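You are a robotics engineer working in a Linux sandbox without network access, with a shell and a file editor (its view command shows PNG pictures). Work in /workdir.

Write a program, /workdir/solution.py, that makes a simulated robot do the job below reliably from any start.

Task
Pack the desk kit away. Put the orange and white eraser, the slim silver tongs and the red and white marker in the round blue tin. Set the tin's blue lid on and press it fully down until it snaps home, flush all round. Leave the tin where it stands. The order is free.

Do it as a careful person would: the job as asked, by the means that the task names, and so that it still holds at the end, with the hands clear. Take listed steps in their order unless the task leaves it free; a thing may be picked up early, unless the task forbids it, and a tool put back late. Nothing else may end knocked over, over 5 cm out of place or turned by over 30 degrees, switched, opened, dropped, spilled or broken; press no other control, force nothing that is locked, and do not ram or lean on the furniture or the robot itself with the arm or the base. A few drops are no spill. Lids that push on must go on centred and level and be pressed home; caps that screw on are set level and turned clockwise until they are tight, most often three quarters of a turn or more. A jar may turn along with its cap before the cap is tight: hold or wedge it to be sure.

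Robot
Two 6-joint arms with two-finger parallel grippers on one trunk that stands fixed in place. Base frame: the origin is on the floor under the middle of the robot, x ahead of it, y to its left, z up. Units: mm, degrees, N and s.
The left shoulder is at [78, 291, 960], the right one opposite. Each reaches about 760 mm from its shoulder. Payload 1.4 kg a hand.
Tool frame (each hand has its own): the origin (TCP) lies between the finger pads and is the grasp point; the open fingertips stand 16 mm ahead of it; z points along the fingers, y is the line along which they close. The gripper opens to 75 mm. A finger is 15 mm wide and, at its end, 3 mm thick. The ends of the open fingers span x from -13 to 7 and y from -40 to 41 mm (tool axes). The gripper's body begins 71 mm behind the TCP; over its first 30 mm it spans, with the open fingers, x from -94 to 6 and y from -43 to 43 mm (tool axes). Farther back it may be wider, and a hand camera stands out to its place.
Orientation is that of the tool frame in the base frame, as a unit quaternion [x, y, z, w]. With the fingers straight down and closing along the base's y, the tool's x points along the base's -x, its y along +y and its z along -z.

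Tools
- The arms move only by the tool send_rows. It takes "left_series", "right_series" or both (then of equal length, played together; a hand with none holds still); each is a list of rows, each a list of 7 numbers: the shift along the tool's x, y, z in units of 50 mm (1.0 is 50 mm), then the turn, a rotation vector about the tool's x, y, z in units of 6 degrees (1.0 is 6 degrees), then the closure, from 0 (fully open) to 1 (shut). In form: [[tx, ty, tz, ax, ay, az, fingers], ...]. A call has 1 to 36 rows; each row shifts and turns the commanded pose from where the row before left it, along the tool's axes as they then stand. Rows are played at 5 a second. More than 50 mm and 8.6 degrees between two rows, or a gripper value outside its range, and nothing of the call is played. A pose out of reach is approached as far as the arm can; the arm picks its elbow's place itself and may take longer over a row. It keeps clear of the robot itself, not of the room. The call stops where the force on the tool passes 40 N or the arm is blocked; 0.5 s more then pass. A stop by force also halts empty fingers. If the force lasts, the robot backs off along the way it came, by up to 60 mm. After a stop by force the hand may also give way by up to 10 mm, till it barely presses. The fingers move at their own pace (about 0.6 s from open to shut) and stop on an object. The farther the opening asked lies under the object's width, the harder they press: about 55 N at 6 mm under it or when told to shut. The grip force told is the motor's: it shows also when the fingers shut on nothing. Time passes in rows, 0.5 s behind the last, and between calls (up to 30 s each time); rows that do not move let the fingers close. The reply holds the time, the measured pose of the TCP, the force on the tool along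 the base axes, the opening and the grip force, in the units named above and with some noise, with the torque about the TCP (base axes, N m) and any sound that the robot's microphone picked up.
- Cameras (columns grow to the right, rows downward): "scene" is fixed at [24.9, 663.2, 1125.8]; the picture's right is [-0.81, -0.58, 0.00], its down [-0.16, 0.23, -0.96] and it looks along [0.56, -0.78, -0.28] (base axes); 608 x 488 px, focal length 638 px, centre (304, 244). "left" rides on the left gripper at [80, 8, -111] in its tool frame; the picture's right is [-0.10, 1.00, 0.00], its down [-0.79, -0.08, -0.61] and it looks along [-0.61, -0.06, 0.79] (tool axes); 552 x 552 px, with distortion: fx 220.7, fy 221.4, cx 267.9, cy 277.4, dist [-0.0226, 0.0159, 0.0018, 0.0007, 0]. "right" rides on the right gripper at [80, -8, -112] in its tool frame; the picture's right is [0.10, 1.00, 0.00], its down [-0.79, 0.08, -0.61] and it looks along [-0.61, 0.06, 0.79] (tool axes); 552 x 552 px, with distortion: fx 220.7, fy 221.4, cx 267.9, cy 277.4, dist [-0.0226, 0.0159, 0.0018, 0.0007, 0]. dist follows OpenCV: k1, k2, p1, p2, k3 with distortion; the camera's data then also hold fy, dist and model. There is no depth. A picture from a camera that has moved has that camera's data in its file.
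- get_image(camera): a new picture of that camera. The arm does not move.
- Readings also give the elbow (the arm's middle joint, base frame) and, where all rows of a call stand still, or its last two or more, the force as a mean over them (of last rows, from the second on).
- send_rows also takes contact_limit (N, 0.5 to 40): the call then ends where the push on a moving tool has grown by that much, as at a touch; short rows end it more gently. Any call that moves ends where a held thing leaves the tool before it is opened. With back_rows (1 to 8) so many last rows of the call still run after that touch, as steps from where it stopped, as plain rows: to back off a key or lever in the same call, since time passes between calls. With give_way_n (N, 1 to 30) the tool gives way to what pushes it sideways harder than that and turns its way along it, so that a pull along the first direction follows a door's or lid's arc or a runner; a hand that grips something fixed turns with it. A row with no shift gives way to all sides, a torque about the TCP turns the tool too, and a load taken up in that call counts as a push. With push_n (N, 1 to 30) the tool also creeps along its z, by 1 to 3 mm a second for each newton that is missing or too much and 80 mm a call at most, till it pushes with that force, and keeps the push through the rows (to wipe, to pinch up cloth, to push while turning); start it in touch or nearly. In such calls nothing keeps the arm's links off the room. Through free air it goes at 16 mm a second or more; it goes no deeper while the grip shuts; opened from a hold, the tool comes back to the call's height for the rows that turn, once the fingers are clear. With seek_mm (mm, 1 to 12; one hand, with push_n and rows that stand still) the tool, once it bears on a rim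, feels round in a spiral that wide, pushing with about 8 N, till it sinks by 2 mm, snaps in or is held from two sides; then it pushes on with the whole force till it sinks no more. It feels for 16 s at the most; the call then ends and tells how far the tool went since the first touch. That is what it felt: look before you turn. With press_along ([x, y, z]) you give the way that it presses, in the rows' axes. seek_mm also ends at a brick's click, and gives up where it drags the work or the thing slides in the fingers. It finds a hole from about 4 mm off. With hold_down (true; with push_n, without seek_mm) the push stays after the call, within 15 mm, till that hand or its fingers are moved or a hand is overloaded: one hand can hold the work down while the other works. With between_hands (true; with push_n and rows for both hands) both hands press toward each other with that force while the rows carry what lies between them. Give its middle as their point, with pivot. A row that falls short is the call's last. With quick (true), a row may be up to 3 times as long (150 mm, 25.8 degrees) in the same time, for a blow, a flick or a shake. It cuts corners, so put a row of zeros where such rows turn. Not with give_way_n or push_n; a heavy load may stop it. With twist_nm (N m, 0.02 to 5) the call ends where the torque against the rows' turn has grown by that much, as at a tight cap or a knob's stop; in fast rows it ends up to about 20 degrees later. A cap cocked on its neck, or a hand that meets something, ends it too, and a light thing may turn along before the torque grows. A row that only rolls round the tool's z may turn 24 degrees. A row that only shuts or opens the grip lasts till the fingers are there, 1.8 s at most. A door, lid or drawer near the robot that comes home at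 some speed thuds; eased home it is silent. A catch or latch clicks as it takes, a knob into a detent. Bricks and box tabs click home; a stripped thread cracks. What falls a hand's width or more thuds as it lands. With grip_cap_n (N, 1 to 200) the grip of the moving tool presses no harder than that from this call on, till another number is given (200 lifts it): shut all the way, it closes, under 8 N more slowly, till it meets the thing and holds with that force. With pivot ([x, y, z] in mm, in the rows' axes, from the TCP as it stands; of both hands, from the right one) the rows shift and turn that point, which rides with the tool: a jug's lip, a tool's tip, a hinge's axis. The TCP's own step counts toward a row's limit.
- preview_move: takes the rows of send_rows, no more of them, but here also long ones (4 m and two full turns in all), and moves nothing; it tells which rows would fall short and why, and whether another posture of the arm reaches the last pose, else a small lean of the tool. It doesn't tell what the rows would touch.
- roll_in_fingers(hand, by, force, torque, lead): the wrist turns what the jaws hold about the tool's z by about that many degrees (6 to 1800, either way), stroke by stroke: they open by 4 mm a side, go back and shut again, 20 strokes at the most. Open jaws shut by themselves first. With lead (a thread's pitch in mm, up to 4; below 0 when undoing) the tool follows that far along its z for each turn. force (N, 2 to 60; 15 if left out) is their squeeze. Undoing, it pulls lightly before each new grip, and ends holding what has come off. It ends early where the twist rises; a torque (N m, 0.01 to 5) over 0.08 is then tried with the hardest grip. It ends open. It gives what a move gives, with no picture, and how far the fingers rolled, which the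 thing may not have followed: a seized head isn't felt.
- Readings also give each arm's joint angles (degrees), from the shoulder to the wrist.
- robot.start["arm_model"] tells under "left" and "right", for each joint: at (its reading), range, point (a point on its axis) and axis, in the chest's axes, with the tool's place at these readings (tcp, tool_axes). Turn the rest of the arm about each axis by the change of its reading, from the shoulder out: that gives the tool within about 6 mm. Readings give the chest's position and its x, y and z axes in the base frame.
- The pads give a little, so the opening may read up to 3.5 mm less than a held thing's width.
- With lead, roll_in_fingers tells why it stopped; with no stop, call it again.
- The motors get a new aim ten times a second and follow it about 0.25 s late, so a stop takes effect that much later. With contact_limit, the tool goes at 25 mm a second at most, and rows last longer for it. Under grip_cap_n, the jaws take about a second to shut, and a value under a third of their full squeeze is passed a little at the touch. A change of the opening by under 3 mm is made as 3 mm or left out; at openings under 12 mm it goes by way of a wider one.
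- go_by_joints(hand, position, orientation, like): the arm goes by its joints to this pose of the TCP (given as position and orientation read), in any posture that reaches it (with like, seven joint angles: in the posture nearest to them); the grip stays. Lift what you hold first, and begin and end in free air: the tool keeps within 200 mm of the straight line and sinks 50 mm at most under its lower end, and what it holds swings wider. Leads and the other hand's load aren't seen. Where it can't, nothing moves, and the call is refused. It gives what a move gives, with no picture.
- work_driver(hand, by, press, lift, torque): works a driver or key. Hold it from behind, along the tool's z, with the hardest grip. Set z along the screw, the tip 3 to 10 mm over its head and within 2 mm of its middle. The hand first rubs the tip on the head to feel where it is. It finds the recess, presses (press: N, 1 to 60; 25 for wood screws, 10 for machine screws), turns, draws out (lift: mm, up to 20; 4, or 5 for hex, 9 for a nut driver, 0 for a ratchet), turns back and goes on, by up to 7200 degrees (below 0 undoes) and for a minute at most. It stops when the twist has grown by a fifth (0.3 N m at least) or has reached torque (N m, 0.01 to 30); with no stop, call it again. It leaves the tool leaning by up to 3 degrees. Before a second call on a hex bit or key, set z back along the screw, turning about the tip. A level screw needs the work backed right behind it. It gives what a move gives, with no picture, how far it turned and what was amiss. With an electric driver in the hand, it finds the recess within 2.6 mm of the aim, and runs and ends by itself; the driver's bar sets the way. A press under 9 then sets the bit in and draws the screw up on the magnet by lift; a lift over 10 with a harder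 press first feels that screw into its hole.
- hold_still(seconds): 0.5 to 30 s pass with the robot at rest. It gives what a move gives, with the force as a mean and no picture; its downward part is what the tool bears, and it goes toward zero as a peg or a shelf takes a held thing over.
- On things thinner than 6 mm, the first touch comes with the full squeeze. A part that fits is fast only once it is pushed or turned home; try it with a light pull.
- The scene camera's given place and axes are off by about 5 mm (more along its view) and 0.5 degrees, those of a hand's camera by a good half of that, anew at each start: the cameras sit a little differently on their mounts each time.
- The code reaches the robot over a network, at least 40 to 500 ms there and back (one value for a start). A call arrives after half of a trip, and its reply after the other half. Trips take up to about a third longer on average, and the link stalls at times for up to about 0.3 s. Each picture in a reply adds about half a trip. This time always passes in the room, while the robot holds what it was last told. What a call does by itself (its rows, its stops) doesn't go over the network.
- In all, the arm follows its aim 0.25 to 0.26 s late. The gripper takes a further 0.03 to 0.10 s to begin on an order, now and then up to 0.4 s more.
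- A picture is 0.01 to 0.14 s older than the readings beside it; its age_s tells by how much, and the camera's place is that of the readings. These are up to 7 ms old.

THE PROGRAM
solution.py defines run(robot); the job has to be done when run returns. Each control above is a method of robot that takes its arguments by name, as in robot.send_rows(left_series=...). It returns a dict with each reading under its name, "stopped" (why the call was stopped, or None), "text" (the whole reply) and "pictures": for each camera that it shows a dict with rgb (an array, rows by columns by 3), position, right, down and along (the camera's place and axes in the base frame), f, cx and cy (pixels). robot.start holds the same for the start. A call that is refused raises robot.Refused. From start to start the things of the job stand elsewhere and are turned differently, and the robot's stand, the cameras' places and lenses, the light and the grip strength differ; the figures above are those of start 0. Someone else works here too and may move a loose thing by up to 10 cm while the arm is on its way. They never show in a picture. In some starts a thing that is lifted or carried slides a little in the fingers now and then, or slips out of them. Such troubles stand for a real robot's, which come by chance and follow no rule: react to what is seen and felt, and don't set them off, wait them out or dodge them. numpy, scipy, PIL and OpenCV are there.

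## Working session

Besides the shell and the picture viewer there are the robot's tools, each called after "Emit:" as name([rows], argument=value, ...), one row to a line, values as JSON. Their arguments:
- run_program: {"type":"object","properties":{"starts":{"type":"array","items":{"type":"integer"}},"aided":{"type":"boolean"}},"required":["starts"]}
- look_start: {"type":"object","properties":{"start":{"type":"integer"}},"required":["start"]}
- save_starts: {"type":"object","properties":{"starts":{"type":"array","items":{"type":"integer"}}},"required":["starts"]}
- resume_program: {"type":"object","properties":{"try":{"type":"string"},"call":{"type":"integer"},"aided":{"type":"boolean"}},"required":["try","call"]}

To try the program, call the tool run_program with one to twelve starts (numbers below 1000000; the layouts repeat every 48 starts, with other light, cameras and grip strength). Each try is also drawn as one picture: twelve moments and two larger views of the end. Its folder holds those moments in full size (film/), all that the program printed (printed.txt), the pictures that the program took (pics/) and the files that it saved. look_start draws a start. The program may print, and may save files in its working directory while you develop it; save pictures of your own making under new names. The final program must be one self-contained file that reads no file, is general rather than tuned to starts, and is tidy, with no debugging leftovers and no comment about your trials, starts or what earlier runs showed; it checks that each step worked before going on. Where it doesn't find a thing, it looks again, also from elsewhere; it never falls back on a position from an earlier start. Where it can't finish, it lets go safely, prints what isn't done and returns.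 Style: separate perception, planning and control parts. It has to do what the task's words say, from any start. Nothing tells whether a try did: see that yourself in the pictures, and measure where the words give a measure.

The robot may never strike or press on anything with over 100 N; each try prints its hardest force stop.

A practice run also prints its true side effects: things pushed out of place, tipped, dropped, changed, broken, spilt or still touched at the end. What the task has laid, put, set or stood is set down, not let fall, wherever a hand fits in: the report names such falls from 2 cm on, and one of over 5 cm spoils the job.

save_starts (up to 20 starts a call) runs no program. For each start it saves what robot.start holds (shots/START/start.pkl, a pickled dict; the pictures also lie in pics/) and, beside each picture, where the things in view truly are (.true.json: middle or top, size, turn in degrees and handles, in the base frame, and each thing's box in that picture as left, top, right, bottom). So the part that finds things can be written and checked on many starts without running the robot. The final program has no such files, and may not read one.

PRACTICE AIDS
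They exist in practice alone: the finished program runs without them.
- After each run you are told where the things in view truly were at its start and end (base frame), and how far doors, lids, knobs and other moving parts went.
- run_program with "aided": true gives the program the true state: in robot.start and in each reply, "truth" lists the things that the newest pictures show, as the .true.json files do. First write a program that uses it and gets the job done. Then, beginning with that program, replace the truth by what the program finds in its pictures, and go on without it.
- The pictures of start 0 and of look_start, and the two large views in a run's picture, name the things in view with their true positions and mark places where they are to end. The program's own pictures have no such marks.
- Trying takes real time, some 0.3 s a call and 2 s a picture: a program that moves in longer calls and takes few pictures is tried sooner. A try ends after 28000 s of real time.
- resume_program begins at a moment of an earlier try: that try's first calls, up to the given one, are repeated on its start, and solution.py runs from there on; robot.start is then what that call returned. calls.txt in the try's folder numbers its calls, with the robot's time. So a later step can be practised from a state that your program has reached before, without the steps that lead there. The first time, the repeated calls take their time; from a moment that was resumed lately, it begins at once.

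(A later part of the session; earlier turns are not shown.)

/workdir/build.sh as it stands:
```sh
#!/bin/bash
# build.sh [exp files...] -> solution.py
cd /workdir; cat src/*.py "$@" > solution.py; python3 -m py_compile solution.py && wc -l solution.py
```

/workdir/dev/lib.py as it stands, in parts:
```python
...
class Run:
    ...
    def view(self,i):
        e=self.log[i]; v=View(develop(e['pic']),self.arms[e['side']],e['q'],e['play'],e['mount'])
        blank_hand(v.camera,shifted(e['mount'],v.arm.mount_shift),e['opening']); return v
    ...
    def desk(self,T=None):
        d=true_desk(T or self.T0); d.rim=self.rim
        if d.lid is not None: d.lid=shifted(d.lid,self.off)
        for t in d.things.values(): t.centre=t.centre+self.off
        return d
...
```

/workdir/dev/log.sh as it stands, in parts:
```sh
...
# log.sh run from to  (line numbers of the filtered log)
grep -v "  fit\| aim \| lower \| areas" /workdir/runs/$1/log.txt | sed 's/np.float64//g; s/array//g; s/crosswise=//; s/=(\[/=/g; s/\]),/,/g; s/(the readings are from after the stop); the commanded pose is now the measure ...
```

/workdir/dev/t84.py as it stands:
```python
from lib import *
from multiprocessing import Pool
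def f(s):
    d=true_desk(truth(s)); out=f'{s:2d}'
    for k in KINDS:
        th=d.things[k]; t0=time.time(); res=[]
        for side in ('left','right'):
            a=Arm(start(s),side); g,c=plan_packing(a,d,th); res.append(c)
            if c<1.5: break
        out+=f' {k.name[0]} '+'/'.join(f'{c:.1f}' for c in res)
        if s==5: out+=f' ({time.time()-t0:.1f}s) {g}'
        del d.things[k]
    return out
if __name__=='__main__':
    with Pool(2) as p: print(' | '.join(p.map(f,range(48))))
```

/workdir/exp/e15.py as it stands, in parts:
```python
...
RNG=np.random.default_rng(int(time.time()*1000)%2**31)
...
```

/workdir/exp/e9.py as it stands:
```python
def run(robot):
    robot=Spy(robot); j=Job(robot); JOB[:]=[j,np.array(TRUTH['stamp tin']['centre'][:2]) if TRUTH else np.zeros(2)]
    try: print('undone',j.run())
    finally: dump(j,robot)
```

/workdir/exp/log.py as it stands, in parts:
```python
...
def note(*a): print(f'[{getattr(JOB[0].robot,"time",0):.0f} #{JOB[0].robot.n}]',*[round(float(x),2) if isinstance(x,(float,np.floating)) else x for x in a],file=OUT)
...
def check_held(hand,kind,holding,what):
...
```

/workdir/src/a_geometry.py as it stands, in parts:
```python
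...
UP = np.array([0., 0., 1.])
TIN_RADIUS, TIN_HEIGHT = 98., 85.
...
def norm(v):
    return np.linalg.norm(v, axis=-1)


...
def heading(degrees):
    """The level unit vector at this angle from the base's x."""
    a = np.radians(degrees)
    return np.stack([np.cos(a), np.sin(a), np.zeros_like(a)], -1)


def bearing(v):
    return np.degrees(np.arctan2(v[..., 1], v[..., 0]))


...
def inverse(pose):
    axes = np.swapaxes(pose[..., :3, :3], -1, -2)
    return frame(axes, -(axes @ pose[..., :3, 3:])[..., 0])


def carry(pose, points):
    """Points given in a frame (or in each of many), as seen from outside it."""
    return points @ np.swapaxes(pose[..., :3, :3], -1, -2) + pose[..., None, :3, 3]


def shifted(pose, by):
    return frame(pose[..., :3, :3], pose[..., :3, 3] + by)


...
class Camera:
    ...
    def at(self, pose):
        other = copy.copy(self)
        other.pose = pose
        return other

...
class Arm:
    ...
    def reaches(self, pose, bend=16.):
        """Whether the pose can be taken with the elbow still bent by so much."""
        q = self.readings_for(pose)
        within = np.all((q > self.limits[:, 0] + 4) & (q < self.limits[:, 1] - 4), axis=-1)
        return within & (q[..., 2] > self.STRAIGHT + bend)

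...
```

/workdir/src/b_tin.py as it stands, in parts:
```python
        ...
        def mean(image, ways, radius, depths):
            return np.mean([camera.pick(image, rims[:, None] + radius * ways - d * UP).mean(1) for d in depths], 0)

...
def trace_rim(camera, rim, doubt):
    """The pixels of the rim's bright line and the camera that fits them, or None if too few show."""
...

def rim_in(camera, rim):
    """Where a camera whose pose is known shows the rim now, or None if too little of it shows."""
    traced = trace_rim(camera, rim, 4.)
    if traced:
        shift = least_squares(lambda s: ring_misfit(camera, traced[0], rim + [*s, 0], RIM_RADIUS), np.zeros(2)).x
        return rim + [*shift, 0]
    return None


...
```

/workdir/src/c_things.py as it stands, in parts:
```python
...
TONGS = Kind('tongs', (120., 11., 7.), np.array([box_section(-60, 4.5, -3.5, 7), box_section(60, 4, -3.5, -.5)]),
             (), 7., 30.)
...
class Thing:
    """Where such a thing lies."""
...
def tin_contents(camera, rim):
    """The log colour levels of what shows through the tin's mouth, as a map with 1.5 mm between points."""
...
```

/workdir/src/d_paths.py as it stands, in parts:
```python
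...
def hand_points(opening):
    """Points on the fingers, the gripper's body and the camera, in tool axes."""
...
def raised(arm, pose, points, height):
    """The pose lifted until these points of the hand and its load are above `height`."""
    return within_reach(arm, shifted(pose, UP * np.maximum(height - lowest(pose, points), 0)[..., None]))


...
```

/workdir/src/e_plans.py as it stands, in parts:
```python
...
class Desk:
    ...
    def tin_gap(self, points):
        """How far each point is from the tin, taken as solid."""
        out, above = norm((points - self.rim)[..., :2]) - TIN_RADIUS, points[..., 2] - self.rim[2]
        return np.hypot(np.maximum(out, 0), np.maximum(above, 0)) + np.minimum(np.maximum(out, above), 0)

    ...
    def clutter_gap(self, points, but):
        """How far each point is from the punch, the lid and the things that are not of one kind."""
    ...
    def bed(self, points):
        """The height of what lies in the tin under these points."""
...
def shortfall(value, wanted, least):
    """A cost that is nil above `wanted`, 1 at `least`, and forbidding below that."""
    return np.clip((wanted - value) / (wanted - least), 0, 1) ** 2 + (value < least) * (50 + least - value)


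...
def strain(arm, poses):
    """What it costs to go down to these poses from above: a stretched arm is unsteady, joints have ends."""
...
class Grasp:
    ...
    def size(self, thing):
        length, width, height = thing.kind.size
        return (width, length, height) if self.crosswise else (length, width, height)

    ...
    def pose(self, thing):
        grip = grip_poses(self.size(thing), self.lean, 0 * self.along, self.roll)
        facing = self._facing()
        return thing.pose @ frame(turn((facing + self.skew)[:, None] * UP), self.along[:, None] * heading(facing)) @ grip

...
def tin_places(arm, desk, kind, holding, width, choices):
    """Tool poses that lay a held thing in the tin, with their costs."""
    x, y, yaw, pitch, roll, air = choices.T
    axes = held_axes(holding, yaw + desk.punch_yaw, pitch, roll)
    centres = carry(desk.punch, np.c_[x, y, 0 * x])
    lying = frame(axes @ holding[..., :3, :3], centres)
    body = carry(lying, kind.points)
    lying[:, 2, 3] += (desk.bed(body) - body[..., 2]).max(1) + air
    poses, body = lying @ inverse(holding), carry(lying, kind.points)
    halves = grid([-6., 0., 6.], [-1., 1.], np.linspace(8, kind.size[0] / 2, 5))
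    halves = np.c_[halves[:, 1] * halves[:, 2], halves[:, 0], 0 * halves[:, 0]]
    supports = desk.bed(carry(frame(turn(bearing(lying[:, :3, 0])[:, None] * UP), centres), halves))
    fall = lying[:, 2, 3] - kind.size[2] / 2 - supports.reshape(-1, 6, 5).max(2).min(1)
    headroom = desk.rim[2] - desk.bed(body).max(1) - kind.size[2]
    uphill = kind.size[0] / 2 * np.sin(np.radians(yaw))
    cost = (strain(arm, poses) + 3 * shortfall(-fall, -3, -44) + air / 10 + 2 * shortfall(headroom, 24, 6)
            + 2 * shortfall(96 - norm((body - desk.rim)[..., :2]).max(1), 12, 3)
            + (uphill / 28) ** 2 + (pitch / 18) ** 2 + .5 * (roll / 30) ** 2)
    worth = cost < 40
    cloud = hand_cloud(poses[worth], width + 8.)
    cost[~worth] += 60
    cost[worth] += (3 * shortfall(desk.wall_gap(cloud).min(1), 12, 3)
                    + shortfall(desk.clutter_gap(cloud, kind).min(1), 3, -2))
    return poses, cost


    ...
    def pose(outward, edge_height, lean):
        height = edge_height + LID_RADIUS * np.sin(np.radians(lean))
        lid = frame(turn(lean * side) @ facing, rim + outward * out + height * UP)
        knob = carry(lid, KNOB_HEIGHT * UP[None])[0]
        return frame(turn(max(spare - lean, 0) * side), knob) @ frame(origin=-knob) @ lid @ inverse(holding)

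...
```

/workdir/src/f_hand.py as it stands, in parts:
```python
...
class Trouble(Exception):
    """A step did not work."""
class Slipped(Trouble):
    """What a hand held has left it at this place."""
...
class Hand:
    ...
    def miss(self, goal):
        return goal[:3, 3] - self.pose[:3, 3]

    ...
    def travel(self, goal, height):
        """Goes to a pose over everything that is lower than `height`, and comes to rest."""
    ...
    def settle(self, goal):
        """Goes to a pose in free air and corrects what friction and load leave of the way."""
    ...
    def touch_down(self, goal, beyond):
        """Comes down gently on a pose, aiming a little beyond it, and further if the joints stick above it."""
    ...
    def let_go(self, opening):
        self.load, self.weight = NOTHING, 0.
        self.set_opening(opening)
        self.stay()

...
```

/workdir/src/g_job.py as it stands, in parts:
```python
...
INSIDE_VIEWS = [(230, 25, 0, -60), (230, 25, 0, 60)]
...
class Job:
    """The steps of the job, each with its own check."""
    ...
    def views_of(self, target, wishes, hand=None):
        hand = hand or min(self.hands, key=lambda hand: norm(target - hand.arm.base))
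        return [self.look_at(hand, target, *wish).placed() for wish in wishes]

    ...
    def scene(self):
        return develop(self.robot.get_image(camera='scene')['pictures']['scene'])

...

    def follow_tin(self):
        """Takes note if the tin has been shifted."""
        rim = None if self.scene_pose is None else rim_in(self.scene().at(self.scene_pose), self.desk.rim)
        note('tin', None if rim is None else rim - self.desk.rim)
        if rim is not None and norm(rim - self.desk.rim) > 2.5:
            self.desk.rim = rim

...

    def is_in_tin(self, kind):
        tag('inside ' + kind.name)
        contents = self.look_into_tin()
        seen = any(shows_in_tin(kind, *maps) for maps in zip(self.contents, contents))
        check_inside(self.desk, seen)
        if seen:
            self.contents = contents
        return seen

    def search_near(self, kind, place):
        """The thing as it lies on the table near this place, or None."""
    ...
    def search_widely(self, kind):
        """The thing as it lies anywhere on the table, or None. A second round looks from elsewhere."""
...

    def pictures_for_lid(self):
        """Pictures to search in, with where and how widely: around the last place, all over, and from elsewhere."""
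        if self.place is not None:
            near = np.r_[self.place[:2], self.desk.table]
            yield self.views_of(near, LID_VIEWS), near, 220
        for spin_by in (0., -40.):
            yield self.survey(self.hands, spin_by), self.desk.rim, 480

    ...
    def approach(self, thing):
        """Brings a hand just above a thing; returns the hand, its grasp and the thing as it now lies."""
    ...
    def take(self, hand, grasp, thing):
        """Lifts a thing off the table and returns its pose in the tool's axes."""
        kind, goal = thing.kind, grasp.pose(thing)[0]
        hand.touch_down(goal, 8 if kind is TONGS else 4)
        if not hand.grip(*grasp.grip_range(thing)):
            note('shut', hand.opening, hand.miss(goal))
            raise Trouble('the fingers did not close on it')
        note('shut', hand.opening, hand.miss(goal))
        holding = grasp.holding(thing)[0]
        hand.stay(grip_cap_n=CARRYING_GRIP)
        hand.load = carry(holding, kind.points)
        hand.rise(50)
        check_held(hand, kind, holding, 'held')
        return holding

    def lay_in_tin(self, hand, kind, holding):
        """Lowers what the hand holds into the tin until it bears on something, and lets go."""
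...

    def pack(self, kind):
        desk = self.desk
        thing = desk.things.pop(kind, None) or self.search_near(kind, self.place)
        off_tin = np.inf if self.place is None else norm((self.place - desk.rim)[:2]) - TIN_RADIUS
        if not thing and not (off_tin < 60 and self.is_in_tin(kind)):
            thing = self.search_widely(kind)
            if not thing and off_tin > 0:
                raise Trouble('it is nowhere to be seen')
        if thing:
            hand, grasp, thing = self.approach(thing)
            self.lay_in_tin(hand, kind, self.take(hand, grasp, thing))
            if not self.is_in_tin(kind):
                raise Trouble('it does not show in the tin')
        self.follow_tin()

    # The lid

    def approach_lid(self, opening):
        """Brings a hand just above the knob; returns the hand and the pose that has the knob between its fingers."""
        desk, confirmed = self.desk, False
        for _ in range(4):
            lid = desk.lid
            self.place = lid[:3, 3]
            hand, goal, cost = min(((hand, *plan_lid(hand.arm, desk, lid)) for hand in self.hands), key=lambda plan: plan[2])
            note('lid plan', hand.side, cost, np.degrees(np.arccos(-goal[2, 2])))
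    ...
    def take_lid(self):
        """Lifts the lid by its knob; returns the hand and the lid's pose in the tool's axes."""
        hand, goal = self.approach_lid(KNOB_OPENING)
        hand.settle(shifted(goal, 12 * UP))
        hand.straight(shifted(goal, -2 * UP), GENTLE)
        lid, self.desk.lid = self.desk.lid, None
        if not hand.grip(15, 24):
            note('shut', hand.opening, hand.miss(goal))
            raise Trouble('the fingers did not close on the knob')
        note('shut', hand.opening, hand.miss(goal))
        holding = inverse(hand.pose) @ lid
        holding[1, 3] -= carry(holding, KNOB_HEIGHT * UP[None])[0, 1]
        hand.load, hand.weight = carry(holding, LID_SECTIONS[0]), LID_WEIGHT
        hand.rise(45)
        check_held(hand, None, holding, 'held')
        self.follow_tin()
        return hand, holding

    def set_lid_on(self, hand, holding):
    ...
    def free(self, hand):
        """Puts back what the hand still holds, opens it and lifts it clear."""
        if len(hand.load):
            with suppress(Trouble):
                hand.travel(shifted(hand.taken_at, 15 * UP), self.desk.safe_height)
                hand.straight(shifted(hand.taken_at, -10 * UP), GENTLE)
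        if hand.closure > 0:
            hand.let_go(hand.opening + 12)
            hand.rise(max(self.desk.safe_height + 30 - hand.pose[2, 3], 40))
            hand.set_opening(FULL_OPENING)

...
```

```bash
cd /workdir && python3 - <<'E'
p='src/g_job.py'; s=open(p).read()
old=s[s.index("    def follow_tin"):s.index("    def is_in_tin")]
new='''    def follow_tin(self, cameras, degrees):
        """Takes note if these pictures show the tin shifted, by up to so many degrees of their view."""
        rims = [rim for camera in cameras if (rim := rim_in(camera, self.desk.rim, degrees)) is not None]
        note('tin', *[rim - self.desk.rim for rim in rims])
        if rims and min(norm(rims - self.desk.rim)) > 2.5:
            self.desk.rim = np.mean(rims, 0)

    def look_into_tin(self):
        cameras = self.views_of(self.desk.rim - 20 * UP, INSIDE_VIEWS, self.hands[0])
        self.follow_tin(cameras, 12.)
        return [tin_contents(camera, self.desk.rim) for camera in cameras]

'''
s=s.replace(old,new)
old=s[s.index("    def pack(self, kind):"):s.index("    # The lid\n")]
new='''    def pack(self, kind):
        thing = self.desk.things.pop(kind, None) or self.find(kind)
        if thing:
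            hand, grasp, thing = self.approach(thing)
            self.lay_in_tin(hand, kind, self.take(hand, grasp, thing))
            if not self.is_in_tin(kind):
                raise Trouble('it does not show in the tin')

'''
s=s.replace(old,new)
s=s.replace('''    def pictures_for_lid(self):''','''    def find(self, kind):
        """The thing as it lies on the table; None if it shows in the tin, or went into it and shows nowhere else."""
        shows = self.is_in_tin(kind)
        thing = self.search_near(kind, self.place) or (None if shows else self.search_widely(kind))
        went_in = self.place is not None and norm((self.place - self.desk.rim)[:2]) < TIN_RADIUS
        if not (thing or shows or went_in):
            raise Trouble('it is nowhere to be seen')
        return thing

    def pictures_for_lid(self):''')
s=s.replace('''        check_held(hand, None, holding, 'held')
        self.follow_tin()
''','''        check_held(hand, None, holding, 'held')
        if self.scene_pose is not None:
            self.follow_tin([self.scene().at(self.scene_pose)], 4.)
''')
s=s.replace('''        hand.touch_down(goal, 8 if kind is TONGS else 4)
''','''        hand.touch_down(goal, 8 if kind is TONGS else 4)
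        if hand.miss(goal)[2] < -6:
            raise Trouble('the fingers did not get down to it')
''')
s=s.replace('''        if hand.closure > 0:
            hand.let_go(hand.opening + 12)
            hand.rise''','''        if hand.closure == 1:
            hand.let_go(max(hand.opening, 6) + 10)
        if hand.closure > 0:
            hand.rise''')
open(p,'w').write(s)
p='src/b_tin.py'; s=open(p).read()
s=s.replace('''def rim_in(camera, rim):
    """Where a camera whose pose is known shows the rim now, or None if too little of it shows."""
    traced = trace_rim(camera, rim, 4.)''','''def rim_in(camera, rim, degrees):
    """Where, within so many degrees, a camera whose pose is known shows the rim now; None if too little of it shows."""
    traced = trace_rim(camera, rim, degrees)''')
open(p,'w').write(s)
E
cat > exp/e16.py <<'E'

# dev: each thing is first dropped just outside the tin's wall
DONE=set(); RNG=np.random.default_rng(int(time.time()*1000)%2**31)
_lay=Job.lay_in_tin
def _lay2(self,hand,kind,holding):
    if kind in DONE: return _lay(self,hand,kind,holding)
    DONE.add(kind); d=self.desk
    for _ in range(200):
        way=bearing(d.rim)+RNG.uniform(60,190); gap=RNG.uniform(3,18); yaw=way+90+RNG.normal()*6+180*RNG.integers(2)
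        t=Thing(kind,d.rim+(98+gap+kind.size[1]/2)*heading(way)+16*UP,yaw)
        goal=t.pose@inverse(holding)
        if hand.arm.reaches(goal,30) and strain(hand.arm,goal[None])[0]<1.5 and d.clutter_gap(carry(shifted(t.pose,-95*UP),kind.points),kind).min()>10 and d.tin_gap(carry(goal,hand_points(35.))).min()>6: break
    else: return _lay(self,hand,kind,holding)
    hand.travel(raised(hand.arm,goal,hand.points,d.rim[2]+30),d.safe_height); hand.settle(goal)
    hand.let_go(hand.opening+12); note('DROP',kind.name,way,gap)
    raise Slipped(hand.pose[:3,3])
Job.lay_in_tin=_lay2
def _stop(self): return
Job.close=_stop
E
python3 --version; ./build.sh exp/log.py exp/e9.py exp/e16.py
```

```text
Python 3.13.15
2008 solution.py
```

Emit:
run_program(starts=[250,251,252,253,254,255,256,257], aided=true)

```text
start 250: the program ran to its end; ended at 432 s after 270 calls; force stops 0; side effects: eraser was let fall 3 cm into its place; stamp tongs was let fall 4 cm into its place; picture: runs/030_start250/film.png
truly, at the start (base frame, mm): eraser middle [415.0, -111.0, 731.0], turned -108.0 degrees; stamp tin middle [605.0, 50.0, 767.0], turned 180.0 degrees; stamp tongs middle [448.0, 213.0, 726.0], turned 77.0 degrees; marker pen middle [668.0, 286.0, 734.0], turned 174.0 degrees; lid middle [555.0, -190.0, 742.0], turned 180.0 degrees; stamp tongs leg middle [458.0, 210.0, 731.0], turned to -0.0 degrees (shut 0.0, open 4.0); hole punch lever middle [625.0, 60.0, 787.0], turned to -0.0 degrees (shut 0.0, open 16.0); hole punch middle [625.0, 50.0, 748.0], turned 180.0 degrees
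truly, at the end (base frame, mm): eraser middle [602.0, -23.0, 739.0], turned 168.0 degrees; stamp tin middle [605.0, 50.0, 767.0], turned 180.0 degrees; stamp tongs middle [612.0, -15.0, 730.0], turned 97.0 degrees; marker pen middle [606.0, 12.0, 776.0], turned -179.0 degrees; lid middle [555.0, -190.0, 742.0], turned 180.0 degrees
truly, parts that move: stamp tongs leg turns from 0 (shut) to 4 (open) degrees: -0 at the start, -0 to 0.4 on the way, 0.4 at the end; hole punch lever turns from 0 (shut) to 16 (open) degrees: -0 at the start, -0 to -0 on the way, -0 at the end
tongs: it slipped out of the fingers
eraser: it slipped out of the fingers
marker: it slipped out of the fingers
undone []

start 251: the program ran to its end; ended at 489 s after 287 calls; force stops 0; side effects: none; picture: runs/030_start251/film.png
truly, at the start (base frame, mm): eraser middle [428.0, 105.0, 731.0], turned 107.0 degrees; stamp tin middle [570.0, 68.0, 767.0], turned 180.0 degrees; stamp tongs middle [502.0, 238.0, 726.0], turned -155.0 degrees; marker pen middle [693.0, 260.0, 734.0], turned 11.0 degrees; lid middle [520.0, -172.0, 742.0], turned 180.0 degrees; stamp tongs leg middle [498.0, 247.0, 731.0], turned to -0.0 degrees (shut 0.0, open 4.0); hole punch lever middle [590.0, 78.0, 787.0], turned to -0.0 degrees (shut 0.0, open 16.0); hole punch middle [590.0, 68.0, 748.0], turned 180.0 degrees
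truly, at the end (base frame, mm): eraser middle [563.0, 27.0, 779.0], turned 177.0 degrees; stamp tin middle [573.0, 66.0, 767.0], turned 180.0 degrees; stamp tongs middle [592.0, 22.0, 771.0], turned 90.0 degrees; marker pen middle [579.0, 40.0, 784.0], turned -2.0 degrees; lid middle [520.0, -172.0, 742.0], turned 180.0 degrees
truly, parts that move: stamp tongs leg turns from 0 (shut) to 4 (open) degrees: -0 at the start, -0 to 0.8 on the way, -0 at the end; hole punch lever turns from 0 (shut) to 16 (open) degrees: -0 at the start, -0 to -0 on the way, -0 at the end
tongs: it slipped out of the fingers
eraser: it slipped out of the fingers
marker: it slipped out of the fingers
undone []

start 252: the program ran to its end; ended at 507 s after 265 calls; force stops 0; side effects: none; picture: runs/030_start252/film.png
truly, at the start (base frame, mm): eraser middle [426.0, 2.0, 731.0], turned 174.0 degrees; stamp tin middle [570.0, 67.0, 767.0], turned 180.0 degrees; stamp tongs middle [412.0, 174.0, 726.0], turned -9.0 degrees; marker pen middle [562.0, 280.0, 734.0], turned -173.0 degrees; lid middle [520.0, -173.0, 742.0], turned 180.0 degrees; stamp tongs leg middle [410.0, 164.0, 731.0], turned to -0.0 degrees (shut 0.0, open 4.0); hole punch lever middle [590.0, 77.0, 787.0], turned to -0.0 degrees (shut 0.0, open 16.0); hole punch middle [590.0, 67.0, 748.0], turned 180.0 degrees
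truly, at the end (base frame, mm): eraser middle [539.0, 1.0, 735.0], turned 162.0 degrees; stamp tin middle [570.0, 67.0, 767.0], turned 180.0 degrees; stamp tongs middle [568.0, 33.0, 768.0], turned 88.0 degrees; marker pen middle [565.0, 9.0, 749.0], turned -7.0 degrees; lid middle [520.0, -173.0, 742.0], turned 180.0 degrees
truly, parts that move: stamp tongs leg turns from 0 (shut) to 4 (open) degrees: -0 at the start, -0 to 4 on the way, -0 at the end; hole punch lever turns from 0 (shut) to 16 (open) degrees: -0 at the start, -0 to -0 on the way, -0 at the end
tongs: it slipped out of the fingers
eraser: it slipped out of the fingers
marker: it slipped out of the fingers
undone []

start 253: the program ran to its end; ended at 504 s after 285 calls; force stops 0; side effects: none; picture: runs/030_start253/film.png
truly, at the start (base frame, mm): eraser middle [434.0, 45.0, 731.0], turned -104.0 degrees; stamp tin middle [570.0, 68.0, 767.0], turned 180.0 degrees; stamp tongs middle [439.0, 170.0, 726.0], turned -14.0 degrees; marker pen middle [606.0, 227.0, 734.0], turned 16.0 degrees; lid middle [520.0, -172.0, 742.0], turned -180.0 degrees; stamp tongs leg middle [437.0, 160.0, 731.0], turned to -0.0 degrees (shut 0.0, open 4.0); hole punch lever middle [590.0, 78.0, 787.0], turned to -0.0 degrees (shut 0.0, open 16.0); hole punch middle [590.0, 68.0, 748.0], turned 180.0 degrees
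truly, at the end (base frame, mm): eraser middle [555.0, 26.0, 783.0], turned 179.0 degrees; stamp tin middle [570.0, 68.0, 767.0], turned -180.0 degrees; stamp tongs middle [594.0, 30.0, 772.0], turned 174.0 degrees; marker pen middle [579.0, 28.0, 797.0], turned 1.0 degrees; lid middle [520.0, -172.0, 742.0], turned -180.0 degrees
truly, parts that move: stamp tongs leg turns from 0 (shut) to 4 (open) degrees: -0 at the start, -0 to 1.1 on the way, -0 at the end; hole punch lever turns from 0 (shut) to 16 (open) degrees: -0 at the start, -0 to -0 on the way, -0 at the end
tongs: the fingers did not close on it
tongs: it slipped out of the fingers
eraser: it slipped out of the fingers
marker: it slipped out of the fingers
undone []

start 254: the program ran to its end; ended at 471 s after 271 calls; force stops 0; side effects: none; picture: runs/030_start254/film.png
truly, at the start (base frame, mm): eraser middle [426.0, -74.0, 731.0], turned 129.0 degrees; stamp tin middle [570.0, -44.0, 767.0], turned 180.0 degrees; stamp tongs middle [546.0, 200.0, 726.0], turned 102.0 degrees; marker pen middle [533.0, 127.0, 734.0], turned -150.0 degrees; lid middle [520.0, -284.0, 742.0], turned 180.0 degrees; hole punch lever middle [590.0, -34.0, 787.0], turned to -0.0 degrees (shut 0.0, open 16.0); hole punch middle [590.0, -44.0, 748.0], turned 180.0 degrees; stamp tongs leg middle [556.0, 202.0, 731.0], turned to -0.0 degrees (shut 0.0, open 4.0)
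truly, at the end (base frame, mm): eraser middle [562.0, -92.0, 776.0], turned -179.0 degrees; stamp tin middle [570.0, -44.0, 767.0], turned 180.0 degrees; stamp tongs middle [589.0, -89.0, 771.0], turned -88.0 degrees; marker pen middle [578.0, -87.0, 792.0], turned 178.0 degrees; lid middle [520.0, -284.0, 742.0], turned 180.0 degrees
truly, parts that move: hole punch lever turns from 0 (shut) to 16 (open) degrees: -0 at the start, -0 to -0 on the way, -0 at the end; stamp tongs leg turns from 0 (shut) to 4 (open) degrees: -0 at the start, -0 to 3 on the way, 0.6 at the end
tongs: it slipped out of the fingers
eraser: it slipped out of the fingers
marker: it slipped out of the fingers
undone []

start 255: the program ran to its end; ended at 555 s after 282 calls; force stops 0; side effects: none; picture: runs/030_start255/film.png
truly, at the start (base frame, mm): eraser middle [432.0, -91.0, 731.0], turned -104.0 degrees; stamp tin middle [570.0, -34.0, 767.0], turned 180.0 degrees; stamp tongs middle [428.0, 87.0, 726.0], turned 153.0 degrees; marker pen middle [567.0, 221.0, 734.0], turned 54.0 degrees; lid middle [520.0, -274.0, 742.0], turned -180.0 degrees; stamp tongs leg middle [433.0, 96.0, 731.0], turned to -0.0 degrees (shut 0.0, open 4.0); hole punch lever middle [590.0, -24.0, 787.0], turned to -0.0 degrees (shut 0.0, open 16.0); hole punch middle [590.0, -34.0, 748.0], turned 180.0 degrees
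truly, at the end (base frame, mm): eraser middle [577.0, -112.0, 740.0], turned 2.0 degrees; stamp tin middle [570.0, -34.0, 767.0], turned 180.0 degrees; stamp tongs middle [573.0, -92.0, 730.0], turned -88.0 degrees; marker pen middle [585.0, -75.0, 776.0], turned 2.0 degrees; lid middle [520.0, -274.0, 742.0], turned -180.0 degrees
truly, parts that move: stamp tongs leg turns from 0 (shut) to 4 (open) degrees: -0 at the start, -0 to 3.1 on the way, -0 at the end; hole punch lever turns from 0 (shut) to 16 (open) degrees: -0 at the start, -0 to -0 on the way, -0 at the end
tongs: it slipped out of the fingers
eraser: it slipped out of the fingers
marker: it slipped out of the fingers
undone []

start 256: the program ran to its end; ended at 505 s after 313 calls; force stops 0; side effects: none; picture: runs/030_start256/film.png
truly, at the start (base frame, mm): eraser middle [435.0, -32.0, 731.0], turned -72.0 degrees; stamp tin middle [570.0, -15.0, 767.0], turned 180.0 degrees; stamp tongs middle [418.0, 156.0, 726.0], turned 171.0 degrees; marker pen middle [559.0, 248.0, 734.0], turned 160.0 degrees; lid middle [520.0, -255.0, 742.0], turned 180.0 degrees; stamp tongs leg middle [420.0, 166.0, 731.0], turned to -0.0 degrees (shut 0.0, open 4.0); hole punch lever middle [590.0, -5.0, 787.0], turned to -0.0 degrees (shut 0.0, open 16.0); hole punch middle [590.0, -15.0, 748.0], turned 180.0 degrees
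truly, at the end (base frame, mm): eraser middle [554.0, -52.0, 782.0], turned 179.0 degrees; stamp tin middle [572.0, -17.0, 767.0], turned 179.0 degrees; stamp tongs middle [587.0, -52.0, 771.0], turned 72.0 degrees; marker pen middle [573.0, -54.0, 796.0], turned 177.0 degrees; lid middle [520.0, -255.0, 742.0], turned 180.0 degrees
truly, parts that move: stamp tongs leg turns from 0 (shut) to 4 (open) degrees: -0 at the start, -0 to 1.1 on the way, -0 at the end; hole punch lever turns from 0 (shut) to 16 (open) degrees: -0 at the start, -0 to -0 on the way, -0 at the end
tongs: it slipped out of the fingers
tongs: it slipped out of the fingers
eraser: it slipped out of the fingers
marker: it slipped out of the fingers
undone []

start 257: the program ran to its end; ended at 558 s after 296 calls; force stops 0; side effects: none; picture: runs/030_start257/film.png
truly, at the start (base frame, mm): eraser middle [464.0, 36.0, 731.0], turned -117.0 degrees; stamp tin middle [626.0, 0.0, 767.0], turned 180.0 degrees; stamp tongs middle [484.0, 226.0, 726.0], turned 10.0 degrees; marker pen middle [573.0, 272.0, 734.0], turned -172.0 degrees; lid middle [576.0, -240.0, 742.0], turned 180.0 degrees; stamp tongs leg middle [486.0, 216.0, 731.0], turned to -0.0 degrees (shut 0.0, open 4.0); hole punch lever middle [646.0, 10.0, 787.0], turned to -0.0 degrees (shut 0.0, open 16.0); hole punch middle [646.0, 0.0, 748.0], turned 180.0 degrees
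truly, at the end (base frame, mm): eraser middle [634.0, -74.0, 740.0], turned -176.0 degrees; stamp tin middle [626.0, 0.0, 767.0], turned 180.0 degrees; marker pen middle [628.0, -58.0, 752.0], turned -178.0 degrees; lid middle [576.0, -240.0, 742.0], turned 180.0 degrees
truly, parts that move: stamp tongs leg turns from 0 (shut) to 4 (open) degrees: -0 at the start, -0 to 0.2 on the way, 0 at the end; hole punch lever turns from 0 (shut) to 16 (open) degrees: -0 at the start, -0 to -0 on the way, -0 at the end
tongs: it slipped out of the fingers
eraser: it slipped out of the fingers
marker: it slipped out of the fingers
undone []
```

```bash
cd /workdir && grep -v "  fit\| aim " runs/030_start250/log.txt | sed 's/np.float64//g; s/array//g; s/=(\[/=/g; s/\]),/,/g; s/true-model(out,left,up) //' | grep "plan \|release\|lower\|truth set\|inside\|truth held" | cut -c1-150; cat > dev/tops.py <<'E'
import sys,glob,re
for pat in sys.argv[1:]:
  for d in sorted(glob.glob('/workdir/runs/'+pat)):
    last={}
    for l in open(d+'/log.txt'):
        m=re.search(r'inside (marker|eraser|stamp)[a-z ]*\[(.*?)\] yaw (\S+) tilt (\S+) \[(\S+), (\S+)\]',l)
        if m: last[m.group(1)[0]]=(m.group(2).split(),float(m.group(6)))
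    print(d.split('start')[-1],' '.join(f"{k}:y{float(v[0][1]):.0f},top{v[1]:.0f}" for k,v in last.items()),end=' | ')
E
python3 dev/tops.py '028*' '030*'
```

```text
[110 #76] plan left 0.49 Grasp(crosswise=False, lean=36.5, along=8.1, roll=0.6, skew=1.9, side=0.5, margin=13.7]))
[133 #89]    truth held tongs [ 0.6 -2.3  0.6] tilt 0 model tilt 1.08 z [776.0, 779.0]
[163 #109] plan left 4.58 Grasp(crosswise=False, lean=44.7, along=-49.1, roll=-5.6, skew=0.5, side=1., margin=4.6]))
[163 #109] plan right 142.36 Grasp(crosswise=False, lean=55., along=-35.8, roll=5.3, skew=35., side=0.7, margin=7.7]))
[183 #120]    truth held tongs [-4.5 -1.9 -1. ] tilt 3 model tilt 0.92 z [771.0, 775.0]
[183 #120] release 0.07 air 0.0 [ 10.9 -19.9 -27.4]
[193 #125] lower -6.0 [1.  0.7 1.9]
[195 #126] lower 2.0 [-0.7  1.9  0. ]
[196 #127] lower 10.0 [-3.   3.6 -5.8]
[198 #128] lower 18.0 [ -5.7   6.2 -10.1]
[198 #129]    truth set tongs [-2.7 -2.6  8.1] tilt 11 model tilt 4.08 z [771.0, 792.0]
[215 #139]    inside stamp tongs [  7. -65. -80.] yaw 97.0 tilt 0 [729.0, 732.0] (seen)
[215 #139] plan right 0.53 Grasp(crosswise=False, lean=43.2, along=-0.8, roll=1.2, skew=1., side=0.9, margin=11.6]))
[241 #153]    truth held eraser [-1.4 -1.9 -2. ] tilt 0 model tilt 0.94 z [774.0, 786.0]
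[268 #168]    inside stamp tongs [  7. -65. -80.] yaw 97.0 tilt 0 [729.0, 732.0] (seen)
[276 #174] plan left 0.84 Grasp(crosswise=True, lean=41.2, along=-0.4, roll=3.7, skew=1.5, side=-0.6, margin=12.1]))
[296 #185]    truth held eraser [ 2.3  0.2 -1.1] tilt 0 model tilt 0.31 z [771.0, 783.0]
[296 #185] release 0.09 air 0.0 [-14.9 -37.  -32.1]
[309 #192] lower -6.0 [ 1.9 -1.8  2.2]
[310 #193] lower 2.0 [ 0.4  0.  -4. ]
[312 #194] lower 10.0 [-2.4  3.  -8.4]
[314 #195] lower 18.0 [ -2.8   4.6 -15.2]
[314 #196]    truth set eraser [ 1.4 -0.5 -0.4] tilt 6 model tilt 5.05 z [766.0, 784.0]
[329 #206]    inside eraser [ -3. -73. -71.] yaw 167.0 tilt 162 [729.0, 750.0] (seen)
[329 #206]    inside stamp tongs [  7. -65. -80.] yaw 97.0 tilt 0 [729.0, 732.0] (seen)
[329 #206] plan left 0.84 Grasp(crosswise=False, lean=40.6, along=15.7, roll=-3.6, skew=1.6, side=0.9, margin=14.]))
[350 #219]    truth held marker [-4.8 -1.3 -1.5] tilt 2 model tilt 0.22 z [769.0, 789.0]
[370 #233]    inside eraser [ -3. -73. -71.] yaw 167.0 tilt 162 [729.0, 750.0] (seen)
[370 #233]    inside stamp tongs [  7. -65. -80.] yaw 97.0 tilt 0 [729.0, 732.0] (seen)
[378 #239] plan left 1.18 Grasp(crosswise=False, lean=38.2, along=-40., roll=-10.7, skew=-1.1, side=0.4, margin=11.3]))
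[395 #250]    truth held marker [-3.2 -0.9 -0.2] tilt 19 model tilt 0.28 z [768.0, 793.0]
[395 #250] release 0.12 air 0.0 [  2.1 -37.7 -29.5]
[404 #254] lower -6.0 [ 2.2 -0.   0.7]
[406 #255] lower 2.0 [ 1.2 -0.4 -1. ]
[407 #256] lower 10.0 [-0.5  0.4 -2.9]
[408 #257] lower 18.0 [-1.8  1.1 -9. ]
[408 #258]    truth set marker [-2.2 -1.6  4.7] tilt 20 model tilt 4.54 z [764.0, 789.0]
[425 #268]    inside marker pen [  1. -38. -34.] yaw -179.0 tilt 18 [765.0, 788.0] (seen)
[425 #268]    inside eraser [ -3. -73. -71.] yaw 168.0 tilt 161 [729.0, 750.0] (seen)
[425 #268]    inside stamp tongs [  7. -65. -80.] yaw 97.0 tilt 0 [729.0, 732.0] (seen)
220 s:y-32,top776 e:y-68,top741 m:y-55,top761 | 221 s:y-57,top740 e:y-75,top751 m:y-58,top768 | 222 s:y-34,top770 e:y-72,top741 m:y-58,top768 | 223 s:y-59,top740 e:y-76,top755 m:y-41,top785 | 224 s:y-40,top770 e:y-45,top785 m:y-38,top810 | 225 s:y-34,top770 e:y-80,top751 m:y-58,top765 | 226 s:y-37,top770 e:y-41,top785 m:y-44,top807 | 229 s:y-40,top770 e:y-46,top785 m:y-42,top808 | 230 s:y-42,top770 e:y-44,top785 m:y-37,top808 | 231 s:y-40,top770 e:y-58,top768 m:y-53,top796 | 234 s:y-61,top732 e:y-72,top748 m:y-57,top765 | 236 e:y-75,top751 m:y-57,top765 | 250 s:y-65,top732 e:y-73,top750 m:y-38,top788 | 251 s:y-44,top777 e:y-39,top790 m:y-26,top796 | 252 s:y-34,top770 e:y-65,top741 m:y-58,top773 | 253 s:y-38,top778 e:y-42,top791 m:y-40,top812 | 254 s:y-46,top777 e:y-48,top786 m:y-43,top806 | 255 s:y-58,top732 e:y-78,top751 m:y-41,top788 | 256 s:y-35,top776 e:y-34,top789 m:y-37,top808 | 257 s:y-63,top740 e:y-74,top751 m:y-58,top767 | 
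```

```bash
cd /workdir && python3 - <<'E'
p='src/e_plans.py'; s=open(p).read()
s=s.replace("    headroom = desk.rim[2] - desk.bed(body).max(1) - kind.size[2]\n","    depth = desk.rim[2] - desk.bed(body).max(1)\n")
s=s.replace("2 * shortfall(headroom, 24, 6)","2 * shortfall(depth, 40, 24)")
open(p,'w').write(s)
E
cd dev && time python3 t84.py
```

```text
 0 t 0.9 e 0.9 m 1.1 |  1 t 0.8 e 1.2 m 1.0 |  2 t 0.4 e 0.6 m 0.8 |  3 t 1.3 e 1.7/0.7 m 1.8/182.1 |  4 t 0.5 e 0.7 m 1.0 |  5 t 1.0 (3.1s) Grasp(crosswise=False, lean=array([-12.4]), along=array([23.3]), roll=array([1.6]), skew=array([-8.3]), side=array([-0.8]), margin=array([13.2])) e 0.6 (5.8s) Grasp(crosswise=True, lean=array([29.9]), along=array([-1.]), roll=array([2.]), skew=array([1.9]), side=array([-0.4]), margin=array([11.8])) m 0.3 (2.4s) Grasp(crosswise=False, lean=array([1.5]), along=array([-14.9]), roll=array([2.6]), skew=array([-1.4]), side=array([-0.6]), margin=array([12.1])) |  6 t 0.8 e 0.7 m 0.8 |  7 t 1.2 e 2.4/1.3 m 1.3 |  8 t 0.8 e 1.4 m 1.1 |  9 t 2.6/6.4 e 1.2 m 1.0 | 10 t 0.5 e 0.9 m 0.7 | 11 t 0.4 e 0.6 m 0.7 | 12 t 0.4 e 0.5 m 0.7 | 13 t 0.4 e 0.7 m 1.0 | 14 t 0.6 e 0.8 m 0.8 | 15 t 0.7 e 0.9 m 0.8 | 16 t 0.6 e 0.9 m 0.7 | 17 t 0.9 e 1.1 m 0.9 | 18 t 0.8 e 1.2 m 1.1 | 19 t 1.1 e 1.1 m 1.2 | 20 t 0.7 e 2.0/3.2 m 2.8/208.7 | 21 t 0.7 e 1.2 m 0.9 | 22 t 0.5 e 0.7 m 1.1 | 23 t 0.6 e 0.9 m 0.9 | 24 t 0.4 e 0.6 m 0.6 | 25 t 0.4 e 0.6 m 0.6 | 26 t 1.0 e 1.5 m 1.2 | 27 t 0.6 e 0.8 m 0.9 | 28 t 0.5 e 0.8 m 0.9 | 29 t 1.4 e 1.0 m 1.0 | 30 t 0.4 e 0.7 m 0.6 | 31 t 0.9 e 0.9 m 2.0/190.6 | 32 t 0.6 e 0.9 m 0.7 | 33 t 0.8 e 1.3 m 1.0 | 34 t 0.9 e 1.8/0.7 m 1.3 | 35 t 1.9/181.9 e 4.8/2.4 m 2.9/167.1 | 36 t 0.5 e 0.7 m 2.9/173.8 | 37 t 0.5 e 0.9 m 0.8 | 38 t 1.0 e 1.2 m 1.6/139.5 | 39 t 0.8 e 1.1 m 1.1 | 40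 t 4.0/75.8 e 6.5/2.0 m 4.8/174.6 | 41 t 2.1/2.2 e 2.2/2.5 m 2.4/168.3 | 42 t 0.6 e 1.2 m 1.5 | 43 t 0.4 e 0.5 m 0.5 | 44 t 0.5 e 0.7 m 0.8 | 45 t 0.9 e 1.1 m 0.9 | 46 t 0.4 e 0.6 m 0.6 | 47 t 1.4 e 1.5/1.3 m 5.1/180.7
real	3m55.873s
user	7m3.063s
sys	0m37.700s
```

```bash
cd /workdir && ./build.sh exp/log.py exp/e9.py; cp -r src src_bak_1300
```

```text
1989 solution.py
```

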